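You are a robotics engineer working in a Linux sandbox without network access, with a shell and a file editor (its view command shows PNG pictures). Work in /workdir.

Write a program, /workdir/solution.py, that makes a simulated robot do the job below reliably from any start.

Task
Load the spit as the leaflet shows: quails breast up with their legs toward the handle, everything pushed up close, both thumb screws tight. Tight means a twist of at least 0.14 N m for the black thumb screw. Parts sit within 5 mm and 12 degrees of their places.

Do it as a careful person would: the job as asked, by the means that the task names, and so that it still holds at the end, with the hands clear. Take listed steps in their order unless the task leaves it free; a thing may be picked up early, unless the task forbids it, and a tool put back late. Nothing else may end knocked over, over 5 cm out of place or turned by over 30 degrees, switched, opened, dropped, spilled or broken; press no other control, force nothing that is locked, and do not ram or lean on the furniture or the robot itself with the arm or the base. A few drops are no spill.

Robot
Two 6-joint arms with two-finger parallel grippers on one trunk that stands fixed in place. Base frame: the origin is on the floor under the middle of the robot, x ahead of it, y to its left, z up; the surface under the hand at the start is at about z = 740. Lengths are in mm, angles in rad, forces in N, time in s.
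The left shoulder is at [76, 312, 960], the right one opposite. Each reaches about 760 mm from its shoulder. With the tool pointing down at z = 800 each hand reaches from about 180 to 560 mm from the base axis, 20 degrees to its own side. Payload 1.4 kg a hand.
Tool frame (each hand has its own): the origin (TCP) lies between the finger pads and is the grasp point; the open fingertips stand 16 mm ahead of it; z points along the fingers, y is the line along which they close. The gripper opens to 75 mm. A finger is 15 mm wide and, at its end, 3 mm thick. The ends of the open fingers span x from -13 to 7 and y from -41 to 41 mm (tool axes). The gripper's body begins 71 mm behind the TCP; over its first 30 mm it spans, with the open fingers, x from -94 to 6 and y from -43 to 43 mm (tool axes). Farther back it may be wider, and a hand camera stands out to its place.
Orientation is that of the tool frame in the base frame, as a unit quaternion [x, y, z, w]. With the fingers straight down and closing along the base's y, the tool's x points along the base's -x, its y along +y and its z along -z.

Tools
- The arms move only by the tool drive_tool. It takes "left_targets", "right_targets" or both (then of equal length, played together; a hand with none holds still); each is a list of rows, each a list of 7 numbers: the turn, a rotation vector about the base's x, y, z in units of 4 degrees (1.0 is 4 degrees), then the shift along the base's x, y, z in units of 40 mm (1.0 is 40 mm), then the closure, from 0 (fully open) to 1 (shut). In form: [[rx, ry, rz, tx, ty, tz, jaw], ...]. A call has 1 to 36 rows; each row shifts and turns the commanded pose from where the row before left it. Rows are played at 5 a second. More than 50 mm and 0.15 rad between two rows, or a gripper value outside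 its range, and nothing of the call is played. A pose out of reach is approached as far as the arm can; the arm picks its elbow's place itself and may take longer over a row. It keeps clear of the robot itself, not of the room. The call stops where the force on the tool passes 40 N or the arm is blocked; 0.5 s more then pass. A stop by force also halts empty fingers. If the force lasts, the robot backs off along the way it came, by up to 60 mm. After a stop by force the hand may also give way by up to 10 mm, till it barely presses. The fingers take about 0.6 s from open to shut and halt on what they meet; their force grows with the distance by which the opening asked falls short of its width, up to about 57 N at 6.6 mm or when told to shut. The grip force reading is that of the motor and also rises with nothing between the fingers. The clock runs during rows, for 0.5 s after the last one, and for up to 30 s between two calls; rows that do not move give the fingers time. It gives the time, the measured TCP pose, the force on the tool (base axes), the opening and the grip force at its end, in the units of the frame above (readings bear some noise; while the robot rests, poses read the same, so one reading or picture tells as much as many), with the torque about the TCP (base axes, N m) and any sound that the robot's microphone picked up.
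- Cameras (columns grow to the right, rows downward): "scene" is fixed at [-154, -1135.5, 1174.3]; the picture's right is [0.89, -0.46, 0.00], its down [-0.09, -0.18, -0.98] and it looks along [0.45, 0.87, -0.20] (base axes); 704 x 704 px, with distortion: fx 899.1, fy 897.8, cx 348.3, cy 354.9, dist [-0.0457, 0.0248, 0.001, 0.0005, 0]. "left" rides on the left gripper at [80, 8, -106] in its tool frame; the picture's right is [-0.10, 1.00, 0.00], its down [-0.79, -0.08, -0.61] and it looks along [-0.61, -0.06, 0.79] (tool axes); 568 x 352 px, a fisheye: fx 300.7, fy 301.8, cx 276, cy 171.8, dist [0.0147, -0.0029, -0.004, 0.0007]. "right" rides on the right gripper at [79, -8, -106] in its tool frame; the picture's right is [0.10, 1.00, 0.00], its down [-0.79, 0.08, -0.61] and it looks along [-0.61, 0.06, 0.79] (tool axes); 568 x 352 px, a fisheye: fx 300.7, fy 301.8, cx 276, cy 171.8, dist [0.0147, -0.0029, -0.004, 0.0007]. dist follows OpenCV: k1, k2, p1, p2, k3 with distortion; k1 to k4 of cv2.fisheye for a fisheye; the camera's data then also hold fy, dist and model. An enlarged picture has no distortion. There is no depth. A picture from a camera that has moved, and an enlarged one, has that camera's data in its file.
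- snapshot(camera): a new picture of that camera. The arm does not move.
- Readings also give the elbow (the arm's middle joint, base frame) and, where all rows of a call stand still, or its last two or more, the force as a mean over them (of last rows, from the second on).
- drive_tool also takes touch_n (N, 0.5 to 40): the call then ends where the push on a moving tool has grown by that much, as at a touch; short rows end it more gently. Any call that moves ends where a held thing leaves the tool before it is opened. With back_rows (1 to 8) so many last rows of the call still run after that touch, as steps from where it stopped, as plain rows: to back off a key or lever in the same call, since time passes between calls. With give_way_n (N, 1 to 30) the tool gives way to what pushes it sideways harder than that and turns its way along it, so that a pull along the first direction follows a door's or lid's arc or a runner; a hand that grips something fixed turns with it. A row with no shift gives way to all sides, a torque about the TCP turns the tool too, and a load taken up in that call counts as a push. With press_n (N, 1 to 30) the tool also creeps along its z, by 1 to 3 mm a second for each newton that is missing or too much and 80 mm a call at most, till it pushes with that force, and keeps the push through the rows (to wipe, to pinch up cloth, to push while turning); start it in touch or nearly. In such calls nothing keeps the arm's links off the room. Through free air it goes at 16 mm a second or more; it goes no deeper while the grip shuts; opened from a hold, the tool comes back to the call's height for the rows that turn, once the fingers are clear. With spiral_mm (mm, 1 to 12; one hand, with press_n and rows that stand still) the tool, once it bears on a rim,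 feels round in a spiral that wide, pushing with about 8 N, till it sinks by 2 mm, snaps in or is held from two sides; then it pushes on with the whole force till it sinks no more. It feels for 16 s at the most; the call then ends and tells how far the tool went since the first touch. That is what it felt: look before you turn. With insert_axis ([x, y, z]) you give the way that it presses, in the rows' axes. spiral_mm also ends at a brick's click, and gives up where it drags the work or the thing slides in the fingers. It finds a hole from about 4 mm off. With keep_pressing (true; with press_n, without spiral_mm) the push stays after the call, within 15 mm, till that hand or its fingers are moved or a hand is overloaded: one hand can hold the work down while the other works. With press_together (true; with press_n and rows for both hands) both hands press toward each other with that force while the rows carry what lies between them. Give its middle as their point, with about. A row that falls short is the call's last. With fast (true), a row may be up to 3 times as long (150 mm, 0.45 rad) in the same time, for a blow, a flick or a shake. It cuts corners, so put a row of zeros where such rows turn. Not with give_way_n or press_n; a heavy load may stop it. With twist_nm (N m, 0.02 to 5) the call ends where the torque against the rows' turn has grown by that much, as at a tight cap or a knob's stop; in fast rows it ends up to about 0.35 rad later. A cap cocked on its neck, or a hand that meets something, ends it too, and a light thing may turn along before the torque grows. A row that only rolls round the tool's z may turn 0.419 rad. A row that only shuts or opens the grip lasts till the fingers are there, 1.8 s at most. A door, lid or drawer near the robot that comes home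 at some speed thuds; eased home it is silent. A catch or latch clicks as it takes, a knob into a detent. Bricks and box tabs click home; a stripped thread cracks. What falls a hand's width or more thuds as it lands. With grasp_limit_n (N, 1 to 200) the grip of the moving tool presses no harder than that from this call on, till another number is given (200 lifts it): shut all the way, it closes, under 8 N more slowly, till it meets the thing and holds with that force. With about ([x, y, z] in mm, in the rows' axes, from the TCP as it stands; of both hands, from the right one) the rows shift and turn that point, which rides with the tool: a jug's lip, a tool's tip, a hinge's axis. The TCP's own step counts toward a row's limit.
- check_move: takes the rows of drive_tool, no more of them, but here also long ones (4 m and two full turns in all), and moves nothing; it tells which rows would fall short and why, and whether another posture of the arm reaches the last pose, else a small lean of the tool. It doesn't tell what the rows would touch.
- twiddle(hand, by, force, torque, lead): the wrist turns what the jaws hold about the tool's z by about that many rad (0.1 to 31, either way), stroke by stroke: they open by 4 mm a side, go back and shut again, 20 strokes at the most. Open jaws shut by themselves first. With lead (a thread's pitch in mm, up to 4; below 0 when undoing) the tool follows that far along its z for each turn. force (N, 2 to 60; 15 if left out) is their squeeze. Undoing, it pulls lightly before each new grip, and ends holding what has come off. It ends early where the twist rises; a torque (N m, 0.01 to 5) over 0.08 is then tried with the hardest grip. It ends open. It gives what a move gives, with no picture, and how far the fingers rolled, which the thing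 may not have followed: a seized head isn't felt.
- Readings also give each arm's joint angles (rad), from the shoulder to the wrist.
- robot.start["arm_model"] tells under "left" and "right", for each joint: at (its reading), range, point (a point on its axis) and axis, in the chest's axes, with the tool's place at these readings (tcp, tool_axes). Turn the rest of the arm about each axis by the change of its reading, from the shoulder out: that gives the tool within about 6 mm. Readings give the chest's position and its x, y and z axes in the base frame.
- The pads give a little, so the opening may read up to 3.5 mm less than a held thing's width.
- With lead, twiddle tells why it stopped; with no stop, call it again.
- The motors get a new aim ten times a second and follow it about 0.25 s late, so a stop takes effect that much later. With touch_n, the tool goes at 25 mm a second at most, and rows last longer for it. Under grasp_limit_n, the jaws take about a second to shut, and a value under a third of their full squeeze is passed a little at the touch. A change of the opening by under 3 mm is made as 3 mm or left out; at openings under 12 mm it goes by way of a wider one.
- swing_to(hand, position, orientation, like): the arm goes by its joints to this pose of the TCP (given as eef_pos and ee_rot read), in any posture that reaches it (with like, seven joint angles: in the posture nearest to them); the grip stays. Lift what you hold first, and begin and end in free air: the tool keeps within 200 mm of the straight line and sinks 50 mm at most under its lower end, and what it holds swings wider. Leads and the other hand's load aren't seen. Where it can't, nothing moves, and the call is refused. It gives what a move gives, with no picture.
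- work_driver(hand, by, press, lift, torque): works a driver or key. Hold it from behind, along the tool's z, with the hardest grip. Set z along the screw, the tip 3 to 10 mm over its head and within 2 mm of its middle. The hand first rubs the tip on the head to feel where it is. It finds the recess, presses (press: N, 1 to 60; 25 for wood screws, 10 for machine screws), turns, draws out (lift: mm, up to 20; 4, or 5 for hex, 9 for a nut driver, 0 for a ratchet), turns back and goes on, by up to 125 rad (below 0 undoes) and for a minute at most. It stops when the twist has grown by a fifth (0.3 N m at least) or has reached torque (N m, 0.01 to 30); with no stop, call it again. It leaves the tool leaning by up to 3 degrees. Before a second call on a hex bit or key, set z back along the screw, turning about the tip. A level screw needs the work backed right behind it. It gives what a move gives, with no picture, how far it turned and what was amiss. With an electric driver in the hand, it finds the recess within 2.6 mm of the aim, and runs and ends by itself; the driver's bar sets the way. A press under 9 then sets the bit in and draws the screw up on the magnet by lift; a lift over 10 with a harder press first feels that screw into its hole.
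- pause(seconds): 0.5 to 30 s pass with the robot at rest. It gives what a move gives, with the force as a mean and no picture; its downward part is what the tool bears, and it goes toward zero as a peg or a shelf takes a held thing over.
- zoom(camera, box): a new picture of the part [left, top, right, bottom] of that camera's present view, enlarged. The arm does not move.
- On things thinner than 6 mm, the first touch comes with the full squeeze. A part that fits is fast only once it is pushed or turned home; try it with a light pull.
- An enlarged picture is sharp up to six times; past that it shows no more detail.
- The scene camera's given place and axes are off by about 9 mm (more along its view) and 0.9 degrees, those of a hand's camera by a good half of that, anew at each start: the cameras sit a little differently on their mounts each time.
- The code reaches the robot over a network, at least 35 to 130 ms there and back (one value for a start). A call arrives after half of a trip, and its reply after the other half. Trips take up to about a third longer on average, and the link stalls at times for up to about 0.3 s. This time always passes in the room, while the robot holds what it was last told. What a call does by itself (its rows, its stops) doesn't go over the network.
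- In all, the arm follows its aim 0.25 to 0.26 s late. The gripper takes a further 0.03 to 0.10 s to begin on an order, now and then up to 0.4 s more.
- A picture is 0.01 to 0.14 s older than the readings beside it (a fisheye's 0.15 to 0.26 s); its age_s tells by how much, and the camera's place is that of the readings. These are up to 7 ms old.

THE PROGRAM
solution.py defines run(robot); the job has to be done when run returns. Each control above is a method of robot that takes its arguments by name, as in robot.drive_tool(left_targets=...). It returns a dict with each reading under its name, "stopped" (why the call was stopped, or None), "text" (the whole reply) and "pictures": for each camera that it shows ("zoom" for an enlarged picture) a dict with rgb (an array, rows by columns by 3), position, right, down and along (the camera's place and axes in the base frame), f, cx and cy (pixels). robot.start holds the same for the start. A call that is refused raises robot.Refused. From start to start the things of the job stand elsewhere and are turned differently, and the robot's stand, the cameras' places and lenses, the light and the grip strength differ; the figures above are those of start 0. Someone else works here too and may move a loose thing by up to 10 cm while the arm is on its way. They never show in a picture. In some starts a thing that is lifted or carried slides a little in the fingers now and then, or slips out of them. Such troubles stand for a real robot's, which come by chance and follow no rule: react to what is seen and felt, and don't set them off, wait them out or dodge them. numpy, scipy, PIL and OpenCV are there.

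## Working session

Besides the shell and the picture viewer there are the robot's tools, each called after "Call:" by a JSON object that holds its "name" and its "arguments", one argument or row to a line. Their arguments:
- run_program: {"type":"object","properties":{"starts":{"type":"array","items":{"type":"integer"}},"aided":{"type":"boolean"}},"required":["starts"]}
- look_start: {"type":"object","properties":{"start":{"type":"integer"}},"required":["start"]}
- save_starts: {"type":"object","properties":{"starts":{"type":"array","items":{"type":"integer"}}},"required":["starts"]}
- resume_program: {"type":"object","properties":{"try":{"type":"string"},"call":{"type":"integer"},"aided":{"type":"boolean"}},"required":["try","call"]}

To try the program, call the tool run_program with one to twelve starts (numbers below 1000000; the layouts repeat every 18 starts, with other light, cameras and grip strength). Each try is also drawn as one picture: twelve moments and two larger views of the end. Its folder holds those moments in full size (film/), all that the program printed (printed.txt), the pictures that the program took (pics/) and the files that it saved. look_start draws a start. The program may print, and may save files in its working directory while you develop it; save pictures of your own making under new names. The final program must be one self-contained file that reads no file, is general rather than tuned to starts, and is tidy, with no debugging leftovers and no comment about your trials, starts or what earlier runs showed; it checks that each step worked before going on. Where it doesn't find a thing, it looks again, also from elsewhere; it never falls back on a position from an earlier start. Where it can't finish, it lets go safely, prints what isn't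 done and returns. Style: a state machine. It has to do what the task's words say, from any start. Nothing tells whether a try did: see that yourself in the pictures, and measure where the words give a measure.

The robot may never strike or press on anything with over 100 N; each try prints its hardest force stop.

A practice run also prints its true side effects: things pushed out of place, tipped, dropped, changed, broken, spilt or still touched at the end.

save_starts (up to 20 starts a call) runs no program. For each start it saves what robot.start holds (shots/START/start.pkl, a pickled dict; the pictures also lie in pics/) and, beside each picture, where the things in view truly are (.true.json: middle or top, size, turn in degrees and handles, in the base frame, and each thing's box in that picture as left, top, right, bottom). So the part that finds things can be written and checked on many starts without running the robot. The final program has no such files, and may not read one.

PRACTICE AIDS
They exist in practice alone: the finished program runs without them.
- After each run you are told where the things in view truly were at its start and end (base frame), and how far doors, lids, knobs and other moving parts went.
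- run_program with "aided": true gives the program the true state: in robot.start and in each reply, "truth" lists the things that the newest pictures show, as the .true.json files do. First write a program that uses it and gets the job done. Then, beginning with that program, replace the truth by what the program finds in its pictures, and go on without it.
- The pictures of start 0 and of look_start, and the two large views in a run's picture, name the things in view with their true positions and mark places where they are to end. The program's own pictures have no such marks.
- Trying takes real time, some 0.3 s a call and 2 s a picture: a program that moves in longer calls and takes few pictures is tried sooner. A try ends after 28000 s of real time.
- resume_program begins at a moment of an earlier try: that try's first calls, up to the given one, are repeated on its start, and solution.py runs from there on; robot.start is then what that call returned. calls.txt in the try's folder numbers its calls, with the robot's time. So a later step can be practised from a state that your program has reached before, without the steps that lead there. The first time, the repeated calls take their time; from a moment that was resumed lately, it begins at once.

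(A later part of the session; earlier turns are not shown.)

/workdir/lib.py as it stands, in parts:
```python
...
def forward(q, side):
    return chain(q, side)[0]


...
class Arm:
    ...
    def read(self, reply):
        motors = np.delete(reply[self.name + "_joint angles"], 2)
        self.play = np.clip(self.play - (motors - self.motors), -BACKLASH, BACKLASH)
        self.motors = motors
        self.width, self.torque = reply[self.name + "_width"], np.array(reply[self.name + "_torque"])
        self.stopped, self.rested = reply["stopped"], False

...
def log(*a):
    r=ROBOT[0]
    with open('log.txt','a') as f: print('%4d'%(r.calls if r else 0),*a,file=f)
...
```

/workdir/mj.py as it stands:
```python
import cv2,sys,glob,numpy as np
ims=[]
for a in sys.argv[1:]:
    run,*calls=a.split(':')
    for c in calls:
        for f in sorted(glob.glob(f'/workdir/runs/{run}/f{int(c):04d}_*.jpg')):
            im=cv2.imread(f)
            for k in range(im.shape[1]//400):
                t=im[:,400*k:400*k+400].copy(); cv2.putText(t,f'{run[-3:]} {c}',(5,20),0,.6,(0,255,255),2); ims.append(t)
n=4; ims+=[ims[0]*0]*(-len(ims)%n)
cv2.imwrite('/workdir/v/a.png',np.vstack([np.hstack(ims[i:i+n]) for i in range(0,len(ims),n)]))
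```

```bash
cd /workdir && ./L 046 12 100 460 170 | grep -v "rod_error\|CHECK" | head -90
```

```text
 129 STATE gauge bearing
 148   rod [636.6 341.5 819.2] x[0.1 -57.3 0.1] z[-0.0 0.1 57.3] 446.61490757181
 149 STATE clear bearing
 156   observe double fork 0.65 [604.5 9.1 750.9] y-105.2 r[-0.7 0.8 -0.1] d[-0.4 -0.4 0.4] TRUE [609, 7, 751] y75 t0
 156   transfer right c3.3 [13.5 -2.3 14.7] x[38.0 14.8 -40.3] z[-42.7 7.1 -37.6] to [435.0 -410.0 751.0] x[-49.6 -28.6 0.0] z[0.0 0.0 57.3] 1.1s
 161   take double fork 0.60 [604.1 5.7 750.6] y-105.1 r[-0.0 -0.0 0.1] d[3.4 0.6 -0.3] TRUE [609, 7, 751] y75 t0
 167   settle miss 2.1 r[-0.1 -0.3 -0.1] d[1.2 -0.4 1.6] take
 168 TROUBLE Trouble the fingers did not get hold of the double fork ['clear', 'transfer', 'lift', 'take', 'failure']
 168 STATE recover bearing
 180   observe double fork 0.18 [604.9 17.5 744.5] y-90.6 r[-0.1 -0.1 14.6] d[-8.2 -1.8 -6.4] TRUE [615, 18, 751] y107 t0
 181 STATE clear bearing
 187   observe double fork 0.63 [609.3 19.7 751.5] y107.5 r[0.6 -0.2 0.6] d[1.0 1.8 1.2] TRUE [615, 18, 751] y107 t0
 187   transfer left c2.8 [9.9 7.0 18.5] x[48.6 -14.0 -26.9] z[-30.3 -19.7 -44.5] to [575.0 45.0 751.0] x[0.0 57.3 0.0] z[0.0 0.0 57.3] 1.2s
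 191   take double fork 0.52 [610.1 21.6 751.1] y106.5 r[-0.0 0.0 -1.0] d[1.6 -1.3 -0.4] TRUE [615, 18, 751] y107 t0
 195 TROUBLE Trouble the fingers did not get hold of the double fork ['clear', 'transfer', 'lift', 'take', 'failure']
 195 STATE recover bearing
 207   observe double fork 0.33 [623.4 13.5 756.1] y100.6 r[-0.3 0.3 -6.9] d[-10.1 -11.5 4.6] TRUE [634, 12, 751] y101 t0
 208 STATE clear bearing
 214   observe double fork 0.62 [629.2 14.1 750.1] y-79.1 r[-0.3 -0.1 -0.0] d[-0.6 -0.5 -1.8] TRUE [634, 12, 751] y101 t0
 223   slide left 10.0/11.0 r[-0.0 -0.2 -0.3] d[0.1 -2.2 0.6] 0.0
 227   dragged double fork left [620.0 13.5 774.6] x[-15.0 49.6 -24.4] z[48.8 0.0 -30.0] [-35.0 -0.0 -0.0] [598.7 18.3 750.1]
 227 STATE clear bearing
 234   observe double fork 0.62 [601.6 16.3 751.0] y-79.2 r[0.2 0.0 -0.1] d[2.5 2.4 0.9] TRUE [604, 16, 751] y101 t0
 234   transfer left c3.0 [-9.0 -2.0 10.7] x[-38.2 -0.0 -42.7] z[42.0 10.5 -37.6] to [575.0 45.0 751.0] x[-0.0 -57.3 0.0] z[0.0 0.0 57.3] 1.3s
 238   take double fork 0.44 [596.1 17.4 750.2] y-82.4 r[-0.4 -0.1 -3.2] d[-2.1 -5.1 -0.8] TRUE [604, 16, 751] y101 t0
 245   took left double fork 27.5 [-9.0 -2.0 10.7] x[-38.2 -0.0 -42.7] z[42.0 10.5 -37.6]
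 247 !! drive_tool {'stopped': 'stopped in row 5 (left hand): the held thing left the tool; the commanded pose is now the measured one'}
 248 TROUBLE Dropped the double fork has slipped out of the left hand ['clear', 'transfer', 'put_down', 'go', 'travel', 'followed', 'follow']
 248 STATE recover bearing
 261   observe double fork 0.36 [600.2 31.5 752.1] y-70.7 r[-0.6 0.4 12.3] d[-7.4 15.7 1.1] TRUE [606, 29, 751] y107 t0
 262 STATE clear bearing
 268   observe double fork 0.61 [603.5 31.3 748.7] y107.9 r[-0.3 -0.7 0.3] d[1.2 -0.6 -0.6] TRUE [606, 29, 751] y107 t0
 268   transfer left c3.0 [15.2 1.6 15.9] x[37.0 -14.8 -41.2] z[-43.3 -4.7 -37.3] to [575.0 45.0 751.0] x[0.0 57.3 0.0] z[0.0 0.0 57.3] 1.1s
 272   take double fork 0.59 [600.3 29.2 748.4] y107.2 r[-0.1 0.1 -0.7] d[-1.0 3.7 -0.2] TRUE [606, 29, 751] y107 t0
 279   took left double fork 27.2 [15.2 1.6 15.9] x[37.0 -14.8 -41.2] z[-43.3 -4.7 -37.3]
 287   slide left 6.2/9.0 r[0.0 -0.1 0.2] d[2.7 1.4 0.0] 27.2
 287   let_go double fork [294.8 -59.1 -68.0] x[-57.3 -0.2 0.1] z[0.1 -0.1 57.3]
 290 STATE clear bearing
 290 STATE fetch bearing
 297   observe bearing 0.81 [503.4 151.9 756.0] y102.3 r[0.5 0.1 0.3] d[-0.1 -0.2 2.4] TRUE [506, 151, 755] y102 t0
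 297   best_mount 0.8 bearing [503.4 151.9 756.0]
 302   take bearing 0.63 [499.9 148.6 755.6] y103.3 r[0.0 -0.0 1.1] d[-2.4 4.1 -0.3] TRUE [506, 151, 755] y102 t0
 305   settle miss 3.1 r[-0.6 -0.4 1.4] d[1.9 0.4 0.8] take
 309   settle miss 4.1 r[-0.4 -1.1 0.6] d[2.5 1.1 2.2] take
 309 TROUBLE Trouble the fingers do not get round the bearing ['<module>', 'fetch', 'lift', 'take', 'failure']
 309 STATE recover bearing
 321   observe bearing 0.86 [505.6 152.1 754.3] y98.4 r[0.4 0.0 -3.9] d[-0.3 -2.1 -1.6] TRUE [509, 151, 755] y98 t0
 322 STATE clear bearing
 322 STATE fetch bearing
 328   observe bearing 0.86 [506.0 152.2 755.1] y98.4 r[-0.3 0.1 0.0] d[0.1 -0.5 0.8] TRUE [509, 151, 755] y98 t0
 328   best_mount 3.0 bearing [506.0 152.2 755.1]
 333   take bearing 0.73 [505.5 150.3 755.1] y98.5 r[0.0 -0.0 0.1] d[-1.9 0.7 -0.0] TRUE [509, 151, 755] y98 t0
 336   settle miss 3.1 r[-0.2 -0.8 1.4] d[1.8 0.6 0.6] take
 340   settle miss 5.4 r[-0.6 -0.5 0.8] d[2.5 3.4 2.9] take
 340 TROUBLE Trouble the fingers do not get round the bearing ['<module>', 'fetch', 'lift', 'take', 'failure']
 340 STATE recover bearing
 352   observe bearing 0.86 [506.0 151.1 754.1] y99.1 r[-0.9 -0.1 0.7] d[-1.2 0.1 -1.0] TRUE [509, 150, 755] y99 t0
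 353 STATE clear bearing
 353 STATE fetch bearing
 359   observe bearing 0.87 [506.8 151.1 755.0] y99.2 r[-0.1 0.1 0.1] d[-0.1 -0.8 0.9] TRUE [509, 150, 755] y99 t0
 359   best_mount 4.9 bearing [506.8 151.1 755.0]
 359   transfer left c0.6 [-0.0 -2.1 7.0] x[0.0 57.3 1.0] z[0.1 1.0 -57.3] to [435.0 150.0 755.0] x[0.0 57.3 0.0] z[0.0 0.0 57.3] 2.5s
 363   take bearing 0.89 [506.6 151.1 754.6] y99.1 r[-0.0 -0.0 -0.1] d[0.0 0.2 -0.4] TRUE [509, 150, 755] y99 t0
 368   took left bearing 23.7 [-0.0 -2.1 7.0] x[0.0 57.3 1.0] z[0.1 1.0 -57.3]
 375   slide left 5.8/9.0 r[0.1 0.2 0.0] d[-1.2 0.7 0.0] 23.7
 375   let_go bearing [190.4 -203.1 -63.3] x[-57.3 0.0 0.3] z[0.3 0.2 57.3]
 385   observe bearing 0.79 [434.3 152.3 755.4] y89.9 r[-0.0 0.2 -0.1] d[1.7 -0.5 0.4] TRUE [437, 151, 755] y90 t0
 385   best_mount 0.8 bearing [434.3 152.3 755.4]
 390   take bearing 0.76 [433.1 150.5 755.2] y90.3 r[0.0 0.1 0.4] d[-1.8 1.2 -0.2] TRUE [437, 151, 755] y90 t0
 393   settle miss 5.6 r[-1.2 -0.1 1.1] d[-1.0 -3.3 -3.9] take
 397   settle miss 2.1 r[-0.2 -0.2 0.5] d[1.1 1.5 0.2] take
 398   took right bearing 23.7 [-0.0 22.0 14.9] x[-0.0 35.6 -44.9] z[0.0 -44.9 -35.6]
 401   check_hold bearing 0.30 [432.9 152.3 770.8] y89.9 r[0.0 -0.2 -0.6] d[1.0 -0.2 -0.6] TRUE [437, 152, 771] y89 t1
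 401   check_hold bearing 0.85 [432.6 154.0 770.9] y89.6 r[-0.1 0.6 -0.8] d[2.7 5.3 -5.4] TRUE [437, 152, 771] y89 t1
 401 TROUBLE Trouble the bearing sits askew in the fingers ['_run_module_as_main', '_run_code', '<module>', 'fetch']
 402 STATE recover bearing
 406   settle miss 4.1 r[-1.2 -0.1 1.4] d[0.4 -0.5 2.8] put_down
 412   slide right 17.2/19.0 r[-0.4 -1.0 0.6] d[2.7 0.9 0.0] 23.7
 412   let_go bearing [187.0 -200.7 -64.9] x[-57.3 0.0 -0.6] z[-0.6 -23.3 52.3]
 425   observe bearing 0.79 [443.8 150.5 755.3] y92.7 r[0.4 -0.2 1.4] d[-0.6 -0.9 0.3] TRUE [447, 149, 755] y92 t0
 426 STATE clear bearing
 426 STATE fetch bearing
 432   observe bearing 0.79 [443.3 149.9 755.7] y92.8 r[-0.2 0.1 0.1] d[-0.5 0.6 0.4] TRUE [447, 149, 755] y92 t0
 432   best_mount 1.0 bearing [443.3 149.9 755.7]
 437   take bearing 0.82 [443.9 149.8 755.7] y92.2 r[0.0 0.1 -0.6] d[-0.2 -0.6 0.0] TRUE [447, 149, 755] y92 t0
 444   settle miss 9.9 r[1.7 -1.6 0.5] d[4.9 7.0 3.1] take
 444 TROUBLE Trouble the fingers do not get round the bearing ['<module>', 'fetch', 'lift', 'take', 'failure']
 444 SPENT 1570 194.960118718 {'swing_to': array([3.0, 2.6, 2.4]), 'pause': array([112.0, 156.1, 5349.0]), 'snapshot': array([36.0, 59.7, 0.0]), 'drive_tool': array([227.
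```

```bash
cd /workdir && cat > lg.py <<'E'
import sys,numpy as np
np.set_printoptions(precision=0,suppress=True,linewidth=220,formatter={'float_kind':lambda x:'%4.0f'%x})
run,a,b=sys.argv[1],int(sys.argv[2]),int(sys.argv[3])
for l in open(f'/workdir/runs/{run}/lag.txt'):
    w=l.split()
    if a<=int(w[0])<=b:
        v=np.array(w[5:-2],float).reshape(-1,6); before,mot,aim,way,goal,q,strain=v
        print(w[0],w[1],w[4],w[-2][:6],'moved',(mot-before)*1e3,'lag',(aim-mot)*1e3,'err',(q-goal)*1e3,'q',q*100)
E
python3 lg.py 046_start12 300 309; python3 lg.py 046_start12 388 397;  python3 lg.py 046_start12 434 444; python3 mj.py 046_start12:302:390:401:437:161:191:238:272
```

```text
300 -1 28 travel moved [1859 1139 -583 -1239  520  941] lag [  10   28  -17   21    4   50] err [ -22   -3   30  -41  -22  -67] q [  91  105  126    7  208   44]
303 -1 1 glide moved [   0   41  -34    2  -16    0] lag [   8   30  -36   45   -6   48] err [  -3   -2   22  -16   -9  -35] q [  91  109  123    7  207   44]
304 -1 1 settle moved [  -2    1  -19    2   -3    3] lag [  10   29  -28   49   -3   65] err [  -0    1   -2   -9   -3  -30] q [  91  109  121    7  207   44]
305 -1 1 settle moved [   0    0    0    0    0    0] lag [  10   29  -28   53   -3   67] err [   0    0    0   -9    0  -28] q [  91  109  121    7  207   44]
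306 -1 5 glide moved [ -24   47  -57    3    5    0] lag [   9   30  -34   63   30   60] err [ -13    0    6  -21   -2  -23] q [  89  114  115    7  207   44]
307 -1 1 settle moved [   8    0   -4   -1    2    0] lag [  28   30  -30   55   34   59] err [ -11    0   -4   -9   -4  -21] q [  89  114  115    7  207   44]
308 -1 1 settle moved [  11    0    2    0    5    0] lag [  24   30  -32   63   29   60] err [   1   -0    2  -16    5  -22] q [  90  114  115    7  208   44]
309 -1 1 settle moved [   0    0   -2    0    2    0] lag [  24   30  -30   59   27   61] err [   0    0   -2  -13    2  -22] q [  90  114  115    7  208   44]
388 -1 27 travel moved [2003 1105 -585 -988  777 1321] lag [   8   38  -28   46   -8   54] err [ -21  -13   42  -60   -6  -68] q [ 106  103  124   32  232   81]
391 -1 2 glide moved [ -24   44  -23   -9   -4   -3] lag [   8   38  -54   66  -20   58] err [ -15   -4   34  -25    8  -32] q [ 104  107  122   31  232   80]
392 -1 1 settle moved [  17    0  -10   -2   -7    1] lag [  21   38  -53   77  -19   78] err [  -5    0   18  -24    2  -32] q [ 106  107  121   31  231   80]
393 -1 1 settle moved [   4    0    2    0   -1    0] lag [  21   38  -67   77  -18   81] err [  -1    0   20  -23   -1  -32] q [ 106  107  121   31  231   80]
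394 -1 5 glide moved [ -21   40  -62    6   -9    0] lag [   5   34  -42   60  -17   62] err [   0    4   -4   -8   -1  -14] q [ 104  111  115   32  230   80]
395 -1 1 settle moved [   0   -2    0    0    0    0] lag [   5   36  -48   72  -17   65] err [   0   -0    5  -19    0  -16] q [ 104  111  115   32  230   80]
396 -1 1 settle moved [   0    0    0    0    0    0] lag [   5   36  -48   64  -17   62] err [   0    0    0  -10    0  -13] q [ 104  111  115   32  230   80]
397 -1 1 settle moved [   0    0    0    0    0    0] lag [   5   36  -48   64  -17   62] err [   0    0    0  -10    0  -13] q [ 104  111  115   32  230   80]
435 -1 25 travel moved [1920 1185 -893 -669  529 1293] lag [  14   44  -64   50   16   73] err [  -7  -17   41  -60    3  -47] q [  98  111   94   64  208   78]
438 -1 2 glide moved [ -24   81  -91   31   -2    7] lag [   6   42  -64   81  -20   70] err [ -10   -4   27  -40    7  -32] q [  96  119   85   67  208   79]
439 -1 1 settle moved [   8    0  -17   14   -7   12] lag [  24   42  -53   77  -19   68] err [  -7    0    3  -22    1  -20] q [  96  119   83   68  207   80]
440 -1 1 settle moved [   6    0    0    6   -2    0] lag [  23   42  -53   66  -17   68] err [  -1    0    0  -10   -2  -19] q [  97  119   83   69  207   80]
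441 -1 5 glide moved [ -13   33  -30    5   -2    0] lag [   6   55  -74   67  -18   57] err [   2  -13   25  -13    1   -9] q [  96  122   80   69  207   80]
442 -1 1 settle moved [   0    5   -9  -42    0    0] lag [   6   50  -65   49  -18   56] err [   0    5   -9  -35    0   -7] q [  96  123   79   65  207   80]
443 -1 1 settle moved [  -1   -2    2   -2    2    0] lag [   7   52  -67   98   17   58] err [  -1   -0    2  -43   -3   -9] q [  96  123   79   65  207   80]
444 -1 1 settle moved [   0    0    0    0    0    0] lag [   7   52  -67   97   17   56] err [   0    0    0  -40    0   -8] q [  96  123   79   65  207   80]
```

View /workdir/v/a.png

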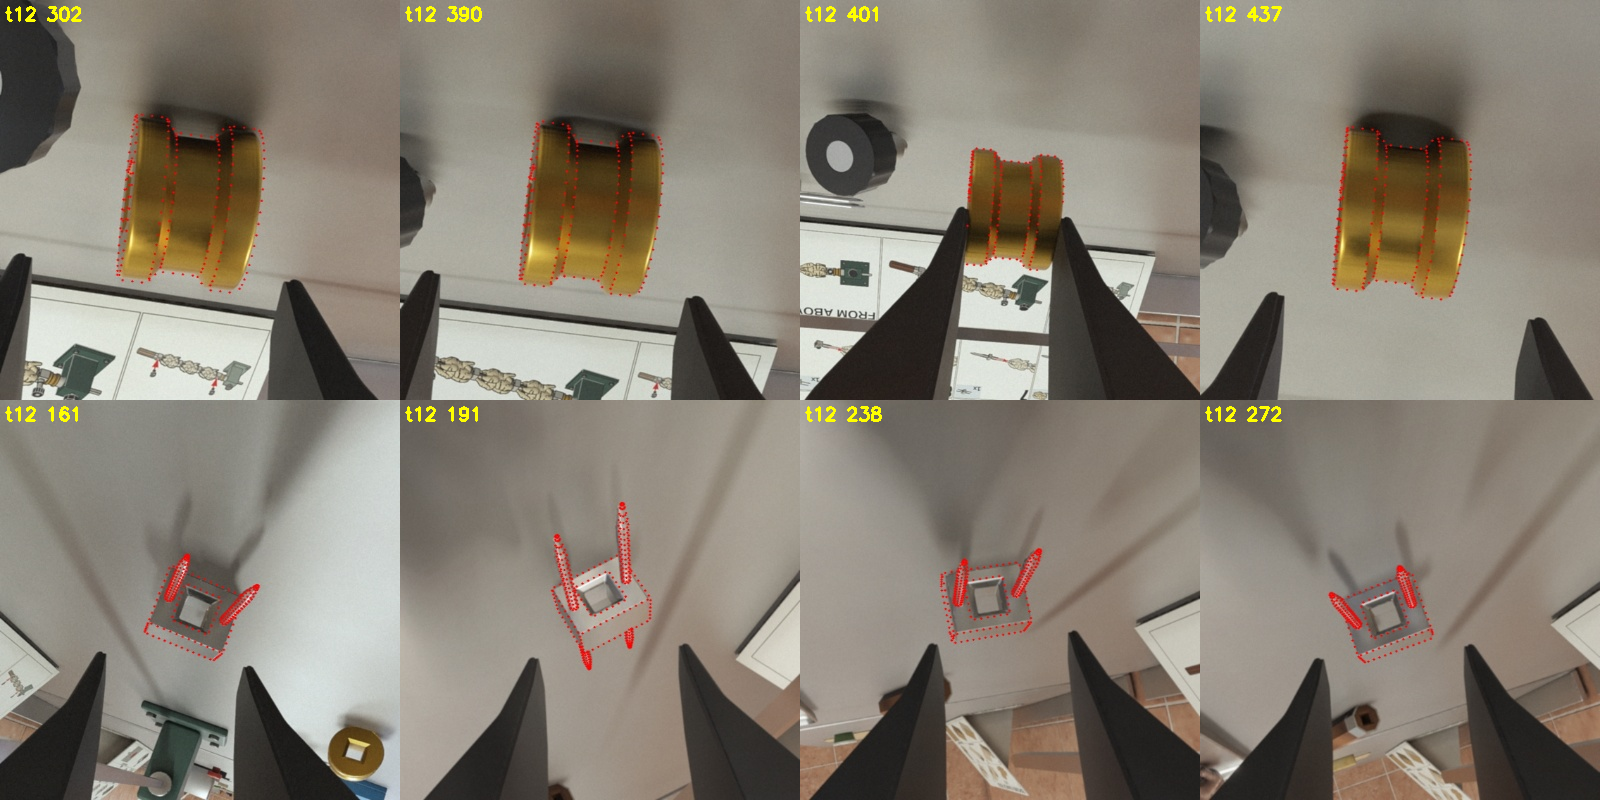

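```bash
cd /workdir && python3 lg.py 046_start12 140 460 | awk '$2==-1' | grep "travel" | cut -c1-125; grep -n "!!" runs/046_start12/log.txt | cut -c1-200
```

```text
140 -1 21 travel moved [1459 1098 -902 -642  269 -674] lag [   1   16   -2  -25   23  -19] err [   4   11  -17    4   -7    4
143 -1 29 travel moved [-184 -192  350 -192  -82 3044] lag [  -7  -46   22  -20  -21   17] err [   1    7   -8   -1    7   -4
146 -1 6 travel moved [-188  132 -187  136 -533  -48] lag [ -10   19    6    1  -24  -14] err [   4    5  -22   20    6    0]
150 -1 19 travel moved [-1089 -1050  761  691  344 -2322] lag [ -14  -14    4   20   20  -23] err [   8   -5   10   -4   -5  
159 -1 26 travel moved [1323 1185 -705 -1094 -545 -429] lag [   9   19   31  -23   12   12] err [  -5    7  -19    2    6    
171 -1 25 travel moved [-1320 -1160  649 1093  548  437] lag [ -13  -19   19   10   20   15] err [   6   -0   -6    5   -5   
300 -1 28 travel moved [1859 1139 -583 -1239  520  941] lag [  10   28  -17   21    4   50] err [ -22   -3   30  -41  -22  -6
312 -1 28 travel moved [-1867 -1103  530 1287 -537 -958] lag [ -22  -36   31   29   -3    3] err [  17   17  -20   -8   -9  -
331 -1 28 travel moved [1864 1159 -661 -1141  595 1031] lag [   9   37  -24   32    0   48] err [ -22  -12   38  -48  -15  -6
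343 -1 28 travel moved [-1877 -1164  698 1133 -599 -1035] lag [ -22  -40   36   24   -0   -3] err [  17   21  -25    5  -11  
388 -1 27 travel moved [2003 1105 -585 -988  777 1321] lag [   8   38  -28   46   -8   54] err [ -21  -13   42  -60   -6  -68
404 -1 5 travel moved [   2   15   16  -33    9  -43] lag [   7   26  -12   29   27   50] err [  -1    3    7  -19   -4  -42]
416 -1 27 travel moved [-2012 -1088  558 1059 -787 -1250] lag [ -17  -38   30   31    2   -1] err [  13   17  -20   -1  -11  
435 -1 25 travel moved [1920 1185 -893 -669  529 1293] lag [  14   44  -64   50   16   73] err [  -7  -17   41  -60    3  -47
62: 247 !! drive_tool {'stopped': 'stopped in row 5 (left hand): the held thing left the tool; the commanded pose is now the measured one'}
```

```bash
cd /workdir && for s in 0 1 2 4 7 9 12 13 15 17; do echo "== $s"; grep -h "  transfer \|dragged\|TROUBLE\|!!" runs/046_start$s/log.txt | grep -v "not seen on the rod\|TROUBLE.*search" | sed -e "s/\['.*//" -e 's/ to \[.*//' -e "s/stopped in row//" -e "s/; the commanded.*//" -e "s/drive_tool {'stopped'://"| cut -c1-115 | awk 'NR<=19'; done
```

```text
== 0
 120   transfer right c2.6 [4.4 -1.0 8.6] x[41.9 -14.7 -36.3] z[-35.4 8.6 -44.3]
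 149   transfer left c1.1 [-0.3 5.9 15.0] x[-0.0 50.3 -27.5] z[2.3 -27.5 -50.2]
 177   transfer left c2.7 [3.5 -9.6 12.6] x[-14.2 -41.5 -36.9] z[-16.8 39.5 -37.9]
 246 TROUBLE Trouble a straight move leaves the reach of the right arm 
 422 TROUBLE Trouble the quail sits askew in the fingers 
 520   transfer left c2.8 [-5.4 -0.9 8.3] x[-56.3 -0.1 -10.8] z[10.4 16.4 -53.9]
 533 TROUBLE Trouble no clear way for the left arm 
 563   transfer left c6.5 [-3.1 -3.4 11.1] x[-55.2 -15.2 -1.4] z[-3.6 18.1 -54.2]
 573 TROUBLE Trouble no clear way for the left arm 
 603   transfer left c7.2 [-5.5 -3.0 11.6] x[-56.0 5.2 -10.8] z[12.0 24.4 -50.5]
 607 TROUBLE Missing the quail is not where it was 
 626   transfer left c7.0 [-5.6 -2.9 11.7] x[-55.9 5.4 -11.3] z[12.5 23.9 -50.5]
 636 TROUBLE Trouble no clear way for the left arm 
== 1
 120   transfer right c2.8 [1.0 8.4 13.8] x[0.0 44.9 -35.5] z[-6.4 -35.3 -44.7]
 146   transfer left c0.2 [0.0 2.0 7.0] x[0.1 -57.3 0.2] z[-0.2 -0.2 -57.3]
 236   transfer left c1.3 [3.2 -2.8 30.5] x[-42.6 37.2 9.3] z[-7.0 6.1 -56.5]
 247 !!  ' 7 (left hand): the held thing left the tool
 248 TROUBLE Dropped the end fork has slipped out of the left hand 
 281   dragged end fork left [334.1 35.4 781.9] x[-6.6 56.4 -7.5] z[43.0 0.0 -37.8] [-32.2 -13.7 0.0] [308.5 26.6 7
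 288   transfer right c2.2 [-2.1 12.6 27.2] x[14.3 -38.9 39.6] z[13.7 -37.2 -41.4]
 298 TROUBLE Trouble the fingers did not get hold of the end fork 
 317 TROUBLE Trouble there is no place to lay the end fork 
 334   transfer right c2.4 [-2.3 9.8 24.4] x[-13.6 -42.3 36.2] z[1.1 -37.4 -43.4]
 347 TROUBLE Trouble the fingers did not get hold of the end fork 
 366 TROUBLE Trouble there is no place to lay the end fork 
 383 TROUBLE Trouble there is no place to lay the end fork 
 400 TROUBLE Trouble there is no place to lay the end fork 
== 2
 120   transfer left c0.2 [0.0 2.1 7.0] x[0.0 -57.3 0.7] z[-0.0 -0.7 -57.3]
 294 !!  ' 9 (right hand): the held thing left the tool
 295 TROUBLE Dropped the quail has slipped out of the right hand 
 315 TROUBLE Trouble there is no place to lay the quail 
 332 TROUBLE Trouble there is no place to lay the quail 
 349   transfer right c3.1 [-10.1 12.3 -10.4] x[57.0 3.7 -4.6] z[5.9 -35.8 44.3]
 360 !!  ' 4 (right hand): the held thing left the tool
 361 TROUBLE Dropped the quail has slipped out of the right hand 
 381   transfer right c3.1 [-6.1 12.5 -10.8] x[57.0 -3.3 4.2] z[-5.4 -35.5 44.7]
 389 !!  ' 1 (right hand): the held thing left the tool
 389 TROUBLE Trouble the fingers did not get hold of the quail 
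 526 !!  ' 4 (right hand): the held thing left the tool
 527 TROUBLE Dropped the double fork has slipped out of the right hand 
 555 TROUBLE Trouble the fingers did not get hold of the double fork 
== 4
 128   transfer left c2.7 [-5.6 -2.9 11.6] x[-55.9 5.4 -11.2] z[12.4 24.2 -50.4]
 155 TROUBLE Missing the double fork is not where it was 
 165 TROUBLE Missing the double fork is not where it was 
 401   transfer left c1.7 [0.5 1.0 7.2] x[14.8 -54.6 -9.0] z[-2.6 8.7 -56.6]
 414 !!  ' 12 (left hand): the held thing left the tool
 415 TROUBLE Dropped the bearing has slipped out of the left hand 
 428 TROUBLE Missing the bearing is not where it was 
 450 TROUBLE Trouble there is no place to lay the bearing 
 467 TROUBLE Trouble there is no place to lay the bearing 
 484 TROUBLE Trouble there is no place to lay the bearing 
 501 TROUBLE Trouble there is no place to lay the bearing 
 518 TROUBLE Trouble there is no place to lay the bearing 
== 7
 426 TROUBLE Missing the end fork is not where it was 
 436 TROUBLE Missing the end fork is not where it was 
 458   transfer left c0.5 [-0.3 0.1 9.7] x[56.4 -0.1 -10.1] z[-10.1 -0.8 -56.4]
 563 TROUBLE Trouble the quail sits askew in the fingers 
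 604 TROUBLE Trouble the quail sits askew in the fingers 
 655 !!  ' 3 (right hand): the held thing left the tool
 656 TROUBLE Dropped the quail has slipped out of the right hand 
== 9
 131   dragged double fork right [549.8 2.8 761.5] x[13.3 -51.5 -21.4] z[42.8 23.5 -30.0] [-62.6 -64.7 0.0] [516.3 
 138   transfer left c3.0 [-7.2 5.5 13.4] x[50.1 -13.9 24.0] z[18.4 -20.6 -50.2]
 260   transfer right c1.1 [-3.0 -1.0 11.8] x[57.1 0.1 4.7] z[4.6 8.7 -56.4]
 540 TROUBLE Trouble the double fork does not go onto the rod 
 575 TROUBLE Missing the double fork is not on the rod 
== 12
 156   transfer right c3.3 [13.5 -2.3 14.7] x[38.0 14.8 -40.3] z[-42.7 7.1 -37.6]
 168 TROUBLE Trouble the fingers did not get hold of the double fork 
 187   transfer left c2.8 [9.9 7.0 18.5] x[48.6 -14.0 -26.9] z[-30.3 -19.7 -44.5]
 195 TROUBLE Trouble the fingers did not get hold of the double fork 
 227   dragged double fork left [620.0 13.5 774.6] x[-15.0 49.6 -24.4] z[48.8 0.0 -30.0] [-35.0 -0.0 -0.0] [598.7 1
 234   transfer left c3.0 [-9.0 -2.0 10.7] x[-38.2 -0.0 -42.7] z[42.0 10.5 -37.6]
 247 !!  ' 5 (left hand): the held thing left the tool
 248 TROUBLE Dropped the double fork has slipped out of the left hand 
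 268   transfer left c3.0 [15.2 1.6 15.9] x[37.0 -14.8 -41.2] z[-43.3 -4.7 -37.3]
 309 TROUBLE Trouble the fingers do not get round the bearing 
 340 TROUBLE Trouble the fingers do not get round the bearing 
 359   transfer left c0.6 [-0.0 -2.1 7.0] x[0.0 57.3 1.0] z[0.1 1.0 -57.3]
 401 TROUBLE Trouble the bearing sits askew in the fingers 
 444 TROUBLE Trouble the fingers do not get round the bearing 
== 13
 130   dragged double fork left [591.4 131.1 765.1] x[4.8 55.1 -14.8] z[47.3 -12.1 -30.0] [-82.7 35.5 0.0] [534.1 1
 137   transfer left c0.2 [0.0 -2.0 7.0] x[-0.0 57.3 -0.4] z[-0.5 -0.4 -57.3]
 233   transfer left c0.8 [-0.1 -1.9 18.0] x[0.1 57.3 -0.2] z[0.6 -0.2 -57.3]
 277 !!  ' 8 (right hand): the held thing left the tool
 278 TROUBLE Dropped the end fork has slipped out of the right hand 
 291 TROUBLE Missing the end fork is not where it was 
 313   transfer left c1.7 [-8.0 -2.6 30.8] x[-42.7 -14.0 -35.6] z[33.8 11.0 -44.9]
 327 !!  ' 31 (left hand): the held thing left the tool
 328 TROUBLE Dropped the end fork has slipped out of the left hand 
 342 TROUBLE Missing the end fork is not where it was 
 378   dragged end fork left [595.3 131.6 764.9] x[4.8 55.1 -14.8] z[47.3 -12.1 -30.0] [-35.0 0.2 0.0] [591.8 150.0
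 380 !!  ' 4 (left hand): the force on the tool passed its limit at 49 N (the readings are from after the stop)
 397   dragged end fork left [579.6 145.2 780.1] x[-5.2 56.4 -8.5] z[48.8 0.0 -30.0] [-35.0 0.2 0.0] [554.4 146.5 7
 404   transfer left c2.3 [-5.4 6.7 30.6] x[-27.8 34.4 -36.4] z[22.8 -28.3 -44.3]
 411 TROUBLE Trouble the fingers did not get hold of the end fork 
 430   transfer left c2.5 [8.9 3.1 30.1] x[-47.5 -16.5 27.6] z[-26.1 -9.0 -50.2]
 441 TROUBLE Trouble the fingers did not get hold of the end fork 
 460   transfer left c3.5 [5.6 -8.4 30.1] x[44.2 -10.9 -34.8] z[-30.2 19.6 -44.6]
 468 TROUBLE Trouble the fingers did not get hold of the end fork 
== 15
 120   transfer left c0.6 [-1.3 0.1 9.6] x[-54.0 -0.3 -19.1] z[19.1 -0.7 -54.0]
 124 TROUBLE Missing the screw is not where it was 
 144   transfer left c0.4 [-0.5 0.1 7.3] x[-54.0 -0.3 -19.2] z[19.2 -0.7 -54.0]
 416   transfer left c1.0 [-4.0 0.4 11.5] x[-50.2 0.0 -27.6] z[27.6 -2.6 -50.1]
 774   transfer left c1.9 [-7.7 0.1 9.4] x[-37.8 -0.0 -43.1] z[43.1 -1.5 -37.8]
 785 TROUBLE Trouble the fingers do not get round the end fork 
 804   transfer left c2.5 [-4.0 -0.8 13.6] x[56.7 0.1 8.2] z[8.2 5.3 -56.5]
1242 TROUBLE Trouble the screw does not go into the boss 
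1446 !!  ' 28 (left hand): the torque grew by the amount asked
1458 !!  ' 8 (left hand): the torque grew by the amount asked
1466 !!  ' 5 (left hand): the torque grew by the amount asked
1486   transfer left c2.0 [1.3 -0.9 9.6] x[54.0 1.7 -19.1] z[-19.2 4.8 -53.8]
1528 TROUBLE Trouble the fingers do not get round the screw 
1742 !!  ' 11 (right hand): the held thing left the tool
1750 !!  ' 18 (right hand): the torque grew by the amount asked
1757 !!  ' 17 (right hand): the held thing left the tool
1764 !!  ' 6 (right hand): the torque grew by the amount asked
== 17
 136   dragged end fork left [591.8 -2.9 780.4] x[3.7 56.4 9.2] z[53.2 0.0 -21.3] [-90.0 -0.0 0.0] [511.4 3.4 749.8
 153   dragged handle right [630.7 -192.6 779.3] x[-50.1 25.9 9.9] z[21.1 48.8 -21.3] [-32.6 -83.9 0.0] [594.7 -225
 160   transfer right c2.1 [-28.5 3.9 13.1] x[52.1 7.1 22.7] z[23.8 -15.5 -49.8]
 170 TROUBLE Trouble the fingers do not get round the handle 
 189   transfer right c2.3 [-43.5 5.6 11.7] x[55.4 6.4 13.3] z[14.7 -23.9 -50.0]
 218   transfer left c1.3 [4.3 -0.8 8.7] x[45.1 3.1 -35.2] z[-35.3 4.0 -45.0]
 352 TROUBLE Missing the end fork is not where it was 
 362 TROUBLE Missing the end fork is not where it was 
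 400   dragged end fork left [585.8 -1.1 781.7] x[7.4 55.1 -13.8] z[51.8 -12.3 -21.3] [-90.0 -0.0 0.0] [498.7 3.7 7
 407 TROUBLE Missing the end fork is not where it was 
 417 TROUBLE Missing the end fork is not where it was 
 440   transfer right c2.5 [-9.4 -6.5 26.1] x[45.7 0.1 34.6] z[33.8 11.6 -44.8]
 575 TROUBLE Trouble a straight move leaves the reach of the right arm 
 819 TROUBLE Missing the double fork is not where it was 
 829 TROUBLE Missing the double fork is not where it was 
 852 TROUBLE Trouble no hand gets at the double fork 
```

```bash
cd /workdir && cat > t31.py <<'E'
from dev import *
for s in (0,1,2,4,7,9,12,13,15,17):
    rows=[l.split() for l in open(f'runs/046_start{s}/lag.txt')]
    log_=open(f'runs/046_start{s}/log.txt').read().split('\n')
    drops=[int(l.split()[0]) for l in log_ if 'left the tool' in l]
    took=[int(l.split()[0]) for l in log_ if '  took ' in l]
    calls={int(l.split()[0]):l for l in open(f'runs/046_start{s}/calls.txt') if l.split()[0].isdigit()}
    print('start',s,'takes',len(took))
    for d in drops:
        t=max([t for t in took if t<=d],default=0)
        nxt=[w for w in rows if int(w[0])>d][0]
        prev=[w for w in rows if int(w[0])<d][-1]
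        side=int(prev[1]); v=np.array(prev[5:-2],float).reshape(-1,6); a=forward(v[1],side)[:3,3]
        nx=[w for w in rows if int(w[0])>=d and int(w[1])==side][0]; b=forward(np.array(nx[5:11],float),side)[:3,3]
        print('  drop',d,'take',t,'#',took.index(t)+1 if t else 0,calls[t].strip()[:40],'|',calls[d].strip()[:40],'from',a,'at',b)
E
timeout 100 python3 t31.py; head -3 runs/046_start1/calls.txt
```

```text
start 0 takes 11
start 1 takes 4
  drop 247 take 244 # 4 244 415.1 s drive_tool | 247 427.2 s drive_tool from [425.7 360.4 803. ] at [342.4  45.1 826.4]
start 2 takes 8
  drop 294 take 289 # 4 289 477.0 s drive_tool | 294 485.5 s drive_tool from [ 391.8 -287.6  784.9] at [ 520.3 -263.4  828. ]
  drop 360 take 359 # 5 359 629.2 s drive_tool | 360 631.0 s drive_tool from [ 539.2 -290.1  767.8] at [ 539.9 -291.7  791.9]
  drop 389 take 359 # 5 359 629.2 s drive_tool | 389 692.8 s drive_tool from [ 557.9 -294.3  766.3] at [ 571.6 -301.6  780.7]
  drop 526 take 525 # 8 525 921.7 s drive_tool | 526 923.4 s drive_tool from [512.1 -74.3 769.8] at [511.7 -74.7 784.4]
start 4 takes 2
  drop 414 take 412 # 2 412 715.9 s drive_tool | 414 721.5 s drive_tool from [521.6 332.7 782.8] at [532.2 331.9 834.1]
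start 7 takes 6
1 0.8 s swing_to
2 1.5 s swing_to
3 2.6 s pauseTraceback (most recent call last):
  File "/workdir/t31.py", line 11, in <module>
    nxt=[w for w in rows if int(w[0])>d][0]
        ~~~~~~~~~~~~~~~~~~~~~~~~~~~~~~~~^^^
IndexError: list index out of range
```

```bash
cd /workdir && ./L 046 17 812 856 150 | grep -v "rod_error\|CHECK" | head -20; grep "double fork" runs/046_start17/log.txt | grep -v "fit_at\|STATE" | head -12 | cut -c1-150; echo; ./L 046 17 556 576 150 | grep -v "rod_error\|CHECK"; python3 lg.py 046_start17 572 575; echo; ./L 046 13 370 381 170 | grep -v CHECK; python3 lg.py 046_start13 372 381
```

```text
 812   fit_on_rod quail 0.55 [587.0 -11.8 820.5] y-90.2 r[1.3 0.2 -0.2] d[3.3 1.4 1.4] TRUE [592, -11, 824] y-90 t0
 812   fit_on_rod double fork 0.45 [585.6 42.9 820.7] y92.3 r[-0.3 -0.1 2.3] d[-1.1 -0.0 0.0] TRUE [590, 43, 819] y-88 t0
 812   on rod double fork [148.4 0.0 0.0] x[-57.3 -2.3 0.1] z[0.1 -0.3 57.3] roll -0 TRUE [590, 43, 819] y-88 t0
 812   on rod quail [203.0 1.5 -0.1] x[57.3 -0.2 -0.2] z[0.2 -1.3 57.3] roll 1 TRUE [592, -11, 824] y-90 t0
 813 STATE clear double fork
 813 STATE fetch double fork
 819   observe double fork 0.28 [770.2 -4.6 748.8] y90.2 r[-0.0 0.5 5.9] d[0.5 -5.1 -1.4] TRUE [673, 79, 751] y180 t0
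 819 TROUBLE Missing the double fork is not where it was ['_run_module_as_main', '_run_code', '<module>', 'fetch', 'observe']
 820 STATE recover double fork
 829   observe double fork 0.29 [771.1 -4.9 748.7] y90.6 r[0.0 0.2 6.4] d[0.2 -6.1 -1.4] TRUE [673, 79, 751] y180 t0
 829 TROUBLE Missing the double fork is not where it was ['_run_module_as_main', '_run_code', '<module>', 'recover', 'observe']
 845 STATE clear double fork
 845 STATE fetch double fork
 852   observe double fork 0.65 [668.2 78.6 750.9] y0.5 r[0.2 0.1 -0.2] d[0.5 -0.1 1.5] TRUE [673, 79, 751] y180 t0
 852   best_mount inf double fork [668.2 78.6 750.9]
 852 TROUBLE Trouble no hand gets at the double fork ['_run_module_as_main', '_run_code', '<module>', 'fetch', 'transfer']
 853 SPENT 2945 266.451226874 {'swing_to': array([2.0, 2.1, 1.8]), 'pause': array([184.0, 324.3, 34287.6]), 'snapshot': array([59.0, 88.1, 0.0]), 'dri
  91   identify 7 [422.0 68.0] 1 0.64 0.64 double fork [424.4 58.7 753.8]
  91   identify 7 [656.0 90.0] 1 0.48 0.48 double fork [668.4 78.5 749.5]
  91   identify 7 [452.0 -132.0] 1 0.47 0.47 double fork [421.8 -133.3 742.6]
  91   identify 7 [744.0 -14.0] 1 0.63 0.63 double fork [765.3 -4.6 746.9]
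 646   observe double fork 0.65 [424.2 58.4 752.2] y-147.8 r[-0.6 0.7 0.3] d[0.1 0.3 0.5] TRUE [428, 58, 751] y31 t0
 646   best_mount 0.6 double fork [424.2 58.4 752.2]
 651   take double fork 0.76 [424.2 57.7 751.8] y-151.2 r[0.4 -0.1 -3.3] d[0.4 0.6 -0.4] TRUE [428, 58, 751] y31 t0
 657   took right double fork 13.3 [-0.0 13.9 19.3] x[-0.0 49.1 -29.5] z[0.0 -29.5 -49.1]
 660   check_hold double fork 0.61 [420.0 55.5 773.9] y-152.2 r[0.9 -0.1 -1.0] d[1.3 -0.0 -1.3] TRUE [424, 56, 772] y29 t1
 665   check_hold double fork 0.63 [589.0 -272.5 825.4] y89.7 r[0.2 -0.6 0.0] d[0.2 -0.6 0.3] TRUE [595, -273, 823] y-89 t1
 674   let_go double fork [201.3 -0.6 -0.9] x[-57.3 0.1 0.3] z[0.3 -0.1 57.3]
 683   took right double fork 13.3 [-0.0 19.0 17.1] x[-0.0 41.5 -39.5] z[0.0 -39.5 -41.5]

 559   check_hold quail 0.45 [582.3 -310.7 816.1] y-89.6 r[0.6 -1.1 0.5] d[0.3 0.1 -0.8] TRUE [585, -311, 821] y-89 t2
 559   check_hold quail 0.48 [582.2 -310.3 815.2] y-89.9 r[-1.3 18.4 4.2] d[-1.0 0.1 -2.7] TRUE [585, -311, 821] y-89 t2
 564   settle miss 2.4 r[0.1 0.5 -0.1] d[-0.5 -0.2 -2.2] thread
 567   slide right 27.3/28.0 r[0.3 -0.0 -0.1] d[-0.6 -0.0 0.1] 51.9
 570   slide right 55.4/56.0 r[0.0 0.0 -0.1] d[-0.7 -0.0 0.5] 51.9
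 570 STATE advance quail
 572   slide right 103.3/104.0 r[0.3 -0.1 -0.0] d[-1.4 -0.0 1.7] 51.9
 575   fit_on_rod quail 0.58 [581.8 -122.1 815.8] y-88.8 r[3.4 -0.3 1.2] d[0.3 -3.8 -3.2] TRUE [586, -122, 824] y-90 t2
 575   sight [313.4 -4.1 -1.2] x[57.3 1.2 0.3] z[-0.3 -3.2 57.2] roll 3
 575 TROUBLE Trouble a straight move leaves the reach of the right arm ['_run_code', '<module>', 'advance', 'leave_on_rod', 'glide', 'straight_path']
 576 STATE recover quail
 576   let_go quail [313.4 -4.1 -1.2] x[57.3 1.2 0.3] z[-0.3 -3.2 57.2]
572 -1 6 slide moved [  65   60 -113   56    9   64] lag [   9   34  -61   30   11   14] err [  -2  -18   31  -15   -5   -1] q [  25  113   72  112  158  171]
573 -1 1 glide moved [   0   -4   19  -12    2    2] lag [   8   46   -8  -10   17   11] err [   0   -3   11   -2    2    2] q [  25  113   74  111  159  172]

 374   slide left 13.4/11.0 r[0.1 0.2 -0.0] d[-0.7 0.1 0.0] 0.0
 378   dragged end fork left [595.3 131.6 764.9] x[4.8 55.1 -14.8] z[47.3 -12.1 -30.0] [-35.0 0.2 0.0] [591.8 150.0 751.1]
 378 STATE clear end fork
 380 !! drive_tool {'stopped': 'stopped in row 4 (left hand): the force on the tool passed its limit at 49 N (the readings are from after the stop); the commanded pose is
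372 1 2 slide moved [   0   12   -7   -5    0   -1] lag [  -7   31  -15  -32  -20  -15] err [   1   -3   -6   10    0    0] q [  38  101  176  -64  168 -120]
373 1 1 slide moved [   0    2    2   -9   -3   -2] lag [  -7   32   13  -19  -18  -12] err [   1   -2   -3    2   -3   -2] q [  38  102  176  -65  168 -120]
374 1 1 slide moved [  -2    7    2   -1    5    3] lag [  -5   32   15    1    9   19] err [   0    5   -1    1   -0   -1] q [  38  102  177  -65  168 -120]
375 1 1 drag moved [   0    2    1   -2    0    4] lag [  -5   43   22   36    4   21] err [   0    2    1   -2    0    4] q [  38  103  177  -65  168 -119]
376 1 7 glide moved [  26  -65  164  -93   16   14] lag [  11  -14   26   25   13   23] err [  -6    3   -6    9  -10    1] q [  40   96  193  -74  169 -118]
377 1 1 drag moved [   7    0    2   -8    9    3] lag [   4  -35   12  -23   14    9] err [   7    0    2   -8    9    3] q [  41   96  193  -75  170 -118]
378 1 2 glide moved [  -1  -29    7   17    0   -2] lag [   5  -36   10   37   14   11] err [  -0    4   -2   -8    0   -0] q [  41   93  194  -74  170 -118]
380 1 16 travel moved [   1  -49   72  -35  -21   -7] lag [   0    0    0    0    0    0] err [  -5  246  265 -1002 -107   65] q [  41   86  201  -77  169 -119]
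```

```bash
cd /workdir && ./L 046 2 512 556 160 | grep -v "rod_error\|CHECK"; python3 lg.py 046_start2 521 526; echo; ./L 046 13 262 278 160 | grep -v CHECK; echo; ./L 046 15 774 786 160 | grep -v CHECK; python3 lg.py 046_start15 778 785;  echo; ./L 046 15 1516 1529 160 | grep -v CHECK; python3 lg.py 046_start15 1521 1528
```

```text
 516   observe double fork 0.62 [522.3 -54.1 756.6] y-30.3 r[-1.1 0.6 -0.0] d[0.4 -1.7 5.7] TRUE [525, -54, 751] y-31 t0
 516   best_mount 0.3 double fork [522.3 -54.1 756.6]
 520   take double fork 0.65 [518.5 -58.2 756.3] y-30.3 r[-0.6 -0.1 -0.0] d[-1.2 -5.5 -0.4] TRUE [525, -54, 751] y-31 t0
 525   took right double fork 13.0 [0.0 -13.9 19.3] x[0.0 -49.1 -29.5] z[0.0 29.5 -49.1]
 526 !! drive_tool {'stopped': 'stopped in row 4 (right hand): the held thing left the tool; the commanded pose is now the measured one'}
 527 TROUBLE Dropped the double fork has slipped out of the right hand ['fetch', 'lift', 'withdraw', 'glide', 'followed', 'follow']
 527 STATE recover double fork
 540   observe double fork 0.71 [522.2 -46.3 753.4] y-37.2 r[-0.4 0.6 -6.8] d[-2.1 12.6 2.4] TRUE [525, -48, 751] y-38 t0
 541 STATE clear double fork
 541 STATE fetch double fork
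 547   observe double fork 0.62 [522.7 -47.7 756.5] y-36.8 r[-0.1 0.1 0.3] d[1.1 -0.9 3.1] TRUE [525, -48, 751] y-38 t0
 547   best_mount 0.3 double fork [522.7 -47.7 756.5]
 551   take double fork 0.70 [518.2 -51.7 755.9] y-36.6 r[-0.4 -0.1 0.3] d[-1.1 -5.8 -0.7] TRUE [525, -48, 751] y-38 t0
 555 TROUBLE Trouble the fingers did not get hold of the double fork ['<module>', 'fetch', 'lift', 'take', 'failure']
 555 SPENT 1997 209.792743706 {'swing_to': array([6.0, 6.9, 4.6]), 'pause': array([133.0, 275.8, 13205.8]), 'snapshot': array([40.0, 63.8, 0.0]), 'drive_tool': 
521 -1 2 glide moved [   7   49   -9  -24    3    6] lag [  10   22  -19  -25   18   12] err [  -5    4    3    2   -4    1] q [  39   90  137   47  126  -57]
522 -1 1 settle moved [   5    0   -8   -7    2    5] lag [   8   22  -11  -30   16    7] err [   1    0   -8    6    2    5] q [  40   90  136   46  126  -57]
523 -1 1 settle moved [   0    0    1    1    0  -14] lag [   8   22  -12   19   16  -12] err [   0    0    1   -7    0   -5] q [  40   90  136   46  126  -58]
524 -1 5 glide moved [   7   29  -15  -12    3   12] lag [   8   27  -18  -21   19   14] err [   0   -4    5   -1   -2   -4] q [  41   93  135   45  126  -57]

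 266   take end fork 0.84 [398.4 149.5 751.7] y0.4 r[-0.4 0.1 0.0] d[-1.1 -0.7 -0.7] TRUE [420, 153, 756] y0 t0
 271   settle miss 1.8 r[0.3 0.4 0.2] d[-1.0 1.1 0.5] take
 272   took right end fork 21.5 [0.0 -13.9 19.3] x[0.0 -49.1 -29.5] z[0.0 29.5 -49.1]
 275   check_hold end fork 0.66 [393.3 145.9 770.2] y0.1 r[-0.5 -0.4 -0.2] d[-1.6 0.2 1.0] TRUE [415, 150, 773] y1 t1
 276 STATE mount end fork
 277 !! drive_tool {'stopped': 'stopped in row 8 (right hand): the held thing left the tool; the commanded pose is now the measured one'}
 278 TROUBLE Dropped the end fork has slipped out of the right hand ['mount', 'thread', 'go', 'travel', 'followed', 'follow']
 278 STATE recover end fork

 774   observe end fork 0.82 [560.5 87.4 749.5] y-95.8 r[-0.7 -0.4 2.2] d[-1.7 -0.1 -0.3] TRUE [563, 69, 756] y-96 t0
 774   best_mount inf end fork [560.5 87.4 749.5]
 774   transfer left c1.9 [-7.7 0.1 9.4] x[-37.8 -0.0 -43.1] z[43.1 -1.5 -37.8] to [400.0 -95.0 751.0] x[49.6 28.6 0.0] z[0.0 0.0 57.3] 0.1s
 778   take end fork 0.73 [562.0 87.2 749.8] y-93.7 r[0.3 -0.0 2.1] d[0.1 1.5 0.3] TRUE [563, 69, 756] y-96 t0
 781   settle miss 3.2 r[-0.0 -0.8 0.5] d[1.6 -2.0 1.4] take
 785   settle miss 6.3 r[-0.6 -0.3 -0.3] d[2.8 -0.6 5.5] take
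 785 TROUBLE Trouble the fingers do not get round the end fork ['fetch', 'transfer', 'lift', 'take', 'failure']
 785 STATE recover end fork
779 1 2 glide moved [  33  -65  142 -175   14   93] lag [   2  -20  -10   -6   10    8] err [   4  -19   19  -11    3   -1] q [  20  122   86   95   72 -140]
780 1 1 settle moved [   0    0    1  -14    0   17] lag [   2  -20   22  -30   10    8] err [   0    0  -24   20    0    1] q [  20  122   86   94   72 -138]
781 1 1 settle moved [   0    2   14  -17    0    2] lag [   2  -22   21  -27   10    6] err [   0    0  -10    4    0    2] q [  20  122   88   92   72 -138]
782 1 5 glide moved [  11   36  -17  -21   -5   12] lag [   4   33  -20   -5  -18    2] err [  -3    5    6  -21   -1    4] q [  21  126   86   90   72 -137]
783 1 1 settle moved [   0    2   -9   28   -7  -16] lag [   4   31  -24   25  -18  -14] err [   0    2    5   -2   -0   -5] q [  21  126   85   92   71 -138]
784 1 1 settle moved [   0    0    0    7    0    0] lag [   4   31  -32   25  -18  -14] err [   0    0   10    0    0    0] q [  21  126   85   93   71 -138]
785 1 1 settle moved [   0    0  -31   14   -2    0] lag [   4   31  -11   11  -16  -14] err [   0    0  -21   14   -2    0] q [  21  126   82   95   71 -138]

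1517   observe screw 0.80 [401.9 -59.9 751.5] y89.2 r[-0.0 -0.7 -0.8] d[0.1 -0.2 -0.8] TRUE [407, -47, 753] y0 t90
1517   best_mount 1.0 screw [401.9 -59.9 751.5]
1521   take screw 0.90 [400.8 -59.2 751.3] y89.8 r[0.0 0.1 0.6] d[0.7 1.1 -0.3] TRUE [407, -47, 753] y0 t90
1524   settle miss 3.0 r[-0.1 -0.5 0.5] d[2.4 1.5 0.6] take
1528   settle miss 4.2 r[-0.4 0.5 0.1] d[-3.1 -1.0 -2.4] take
1528 TROUBLE Trouble the fingers do not get round the screw ['<module>', 'fetch', 'lift', 'take', 'failure']
1528 STATE recover screw
1522 -1 2 glide moved [  33   44   18  -66   -3   21] lag [  19   13   46  -51  -33   19] err [  -2    4  -15   11   16    0] q [  33   72  195   32  112  194]
1523 -1 1 settle moved [   0    0    0   -2  -13  -11] lag [  19   13   47  -49  -35   -9] err [   0    0   -6   -2    6   -2] q [  33   72  195   32  111  193]
1524 -1 1 settle moved [   4    0    2   -5    0    0] lag [  15   13   47  -44  -40   -9] err [   4    0   -5   -5    6    0] q [  33   72  196   31  111  193]
1525 -1 5 glide moved [  14   26    1  -37   -3   34] lag [  13   19   47  -48  -37   13] err [   2   -4   -6    4   -3    7] q [  35   75  196   28  111  197]
1526 -1 1 settle moved [   0    7   11  -17    2    1] lag [  13   12   45  -42    5   12] err [   0    7   -2   -5   -6    1] q [  35   75  197   26  111  197]
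1527 -1 1 settle moved [   0    0    0    0    7   -1] lag [  13   12   45  -42   -2  -18] err [   0    0    0    0    6    3] q [  35   75  197   26  112  197]
1528 -1 1 settle moved [   0   -3    0   19    0  -11] lag [  13  -44   45  -11   -2  -13] err [   0    5   -0   10    0   -5] q [  35   75  197   28  112  196]
```

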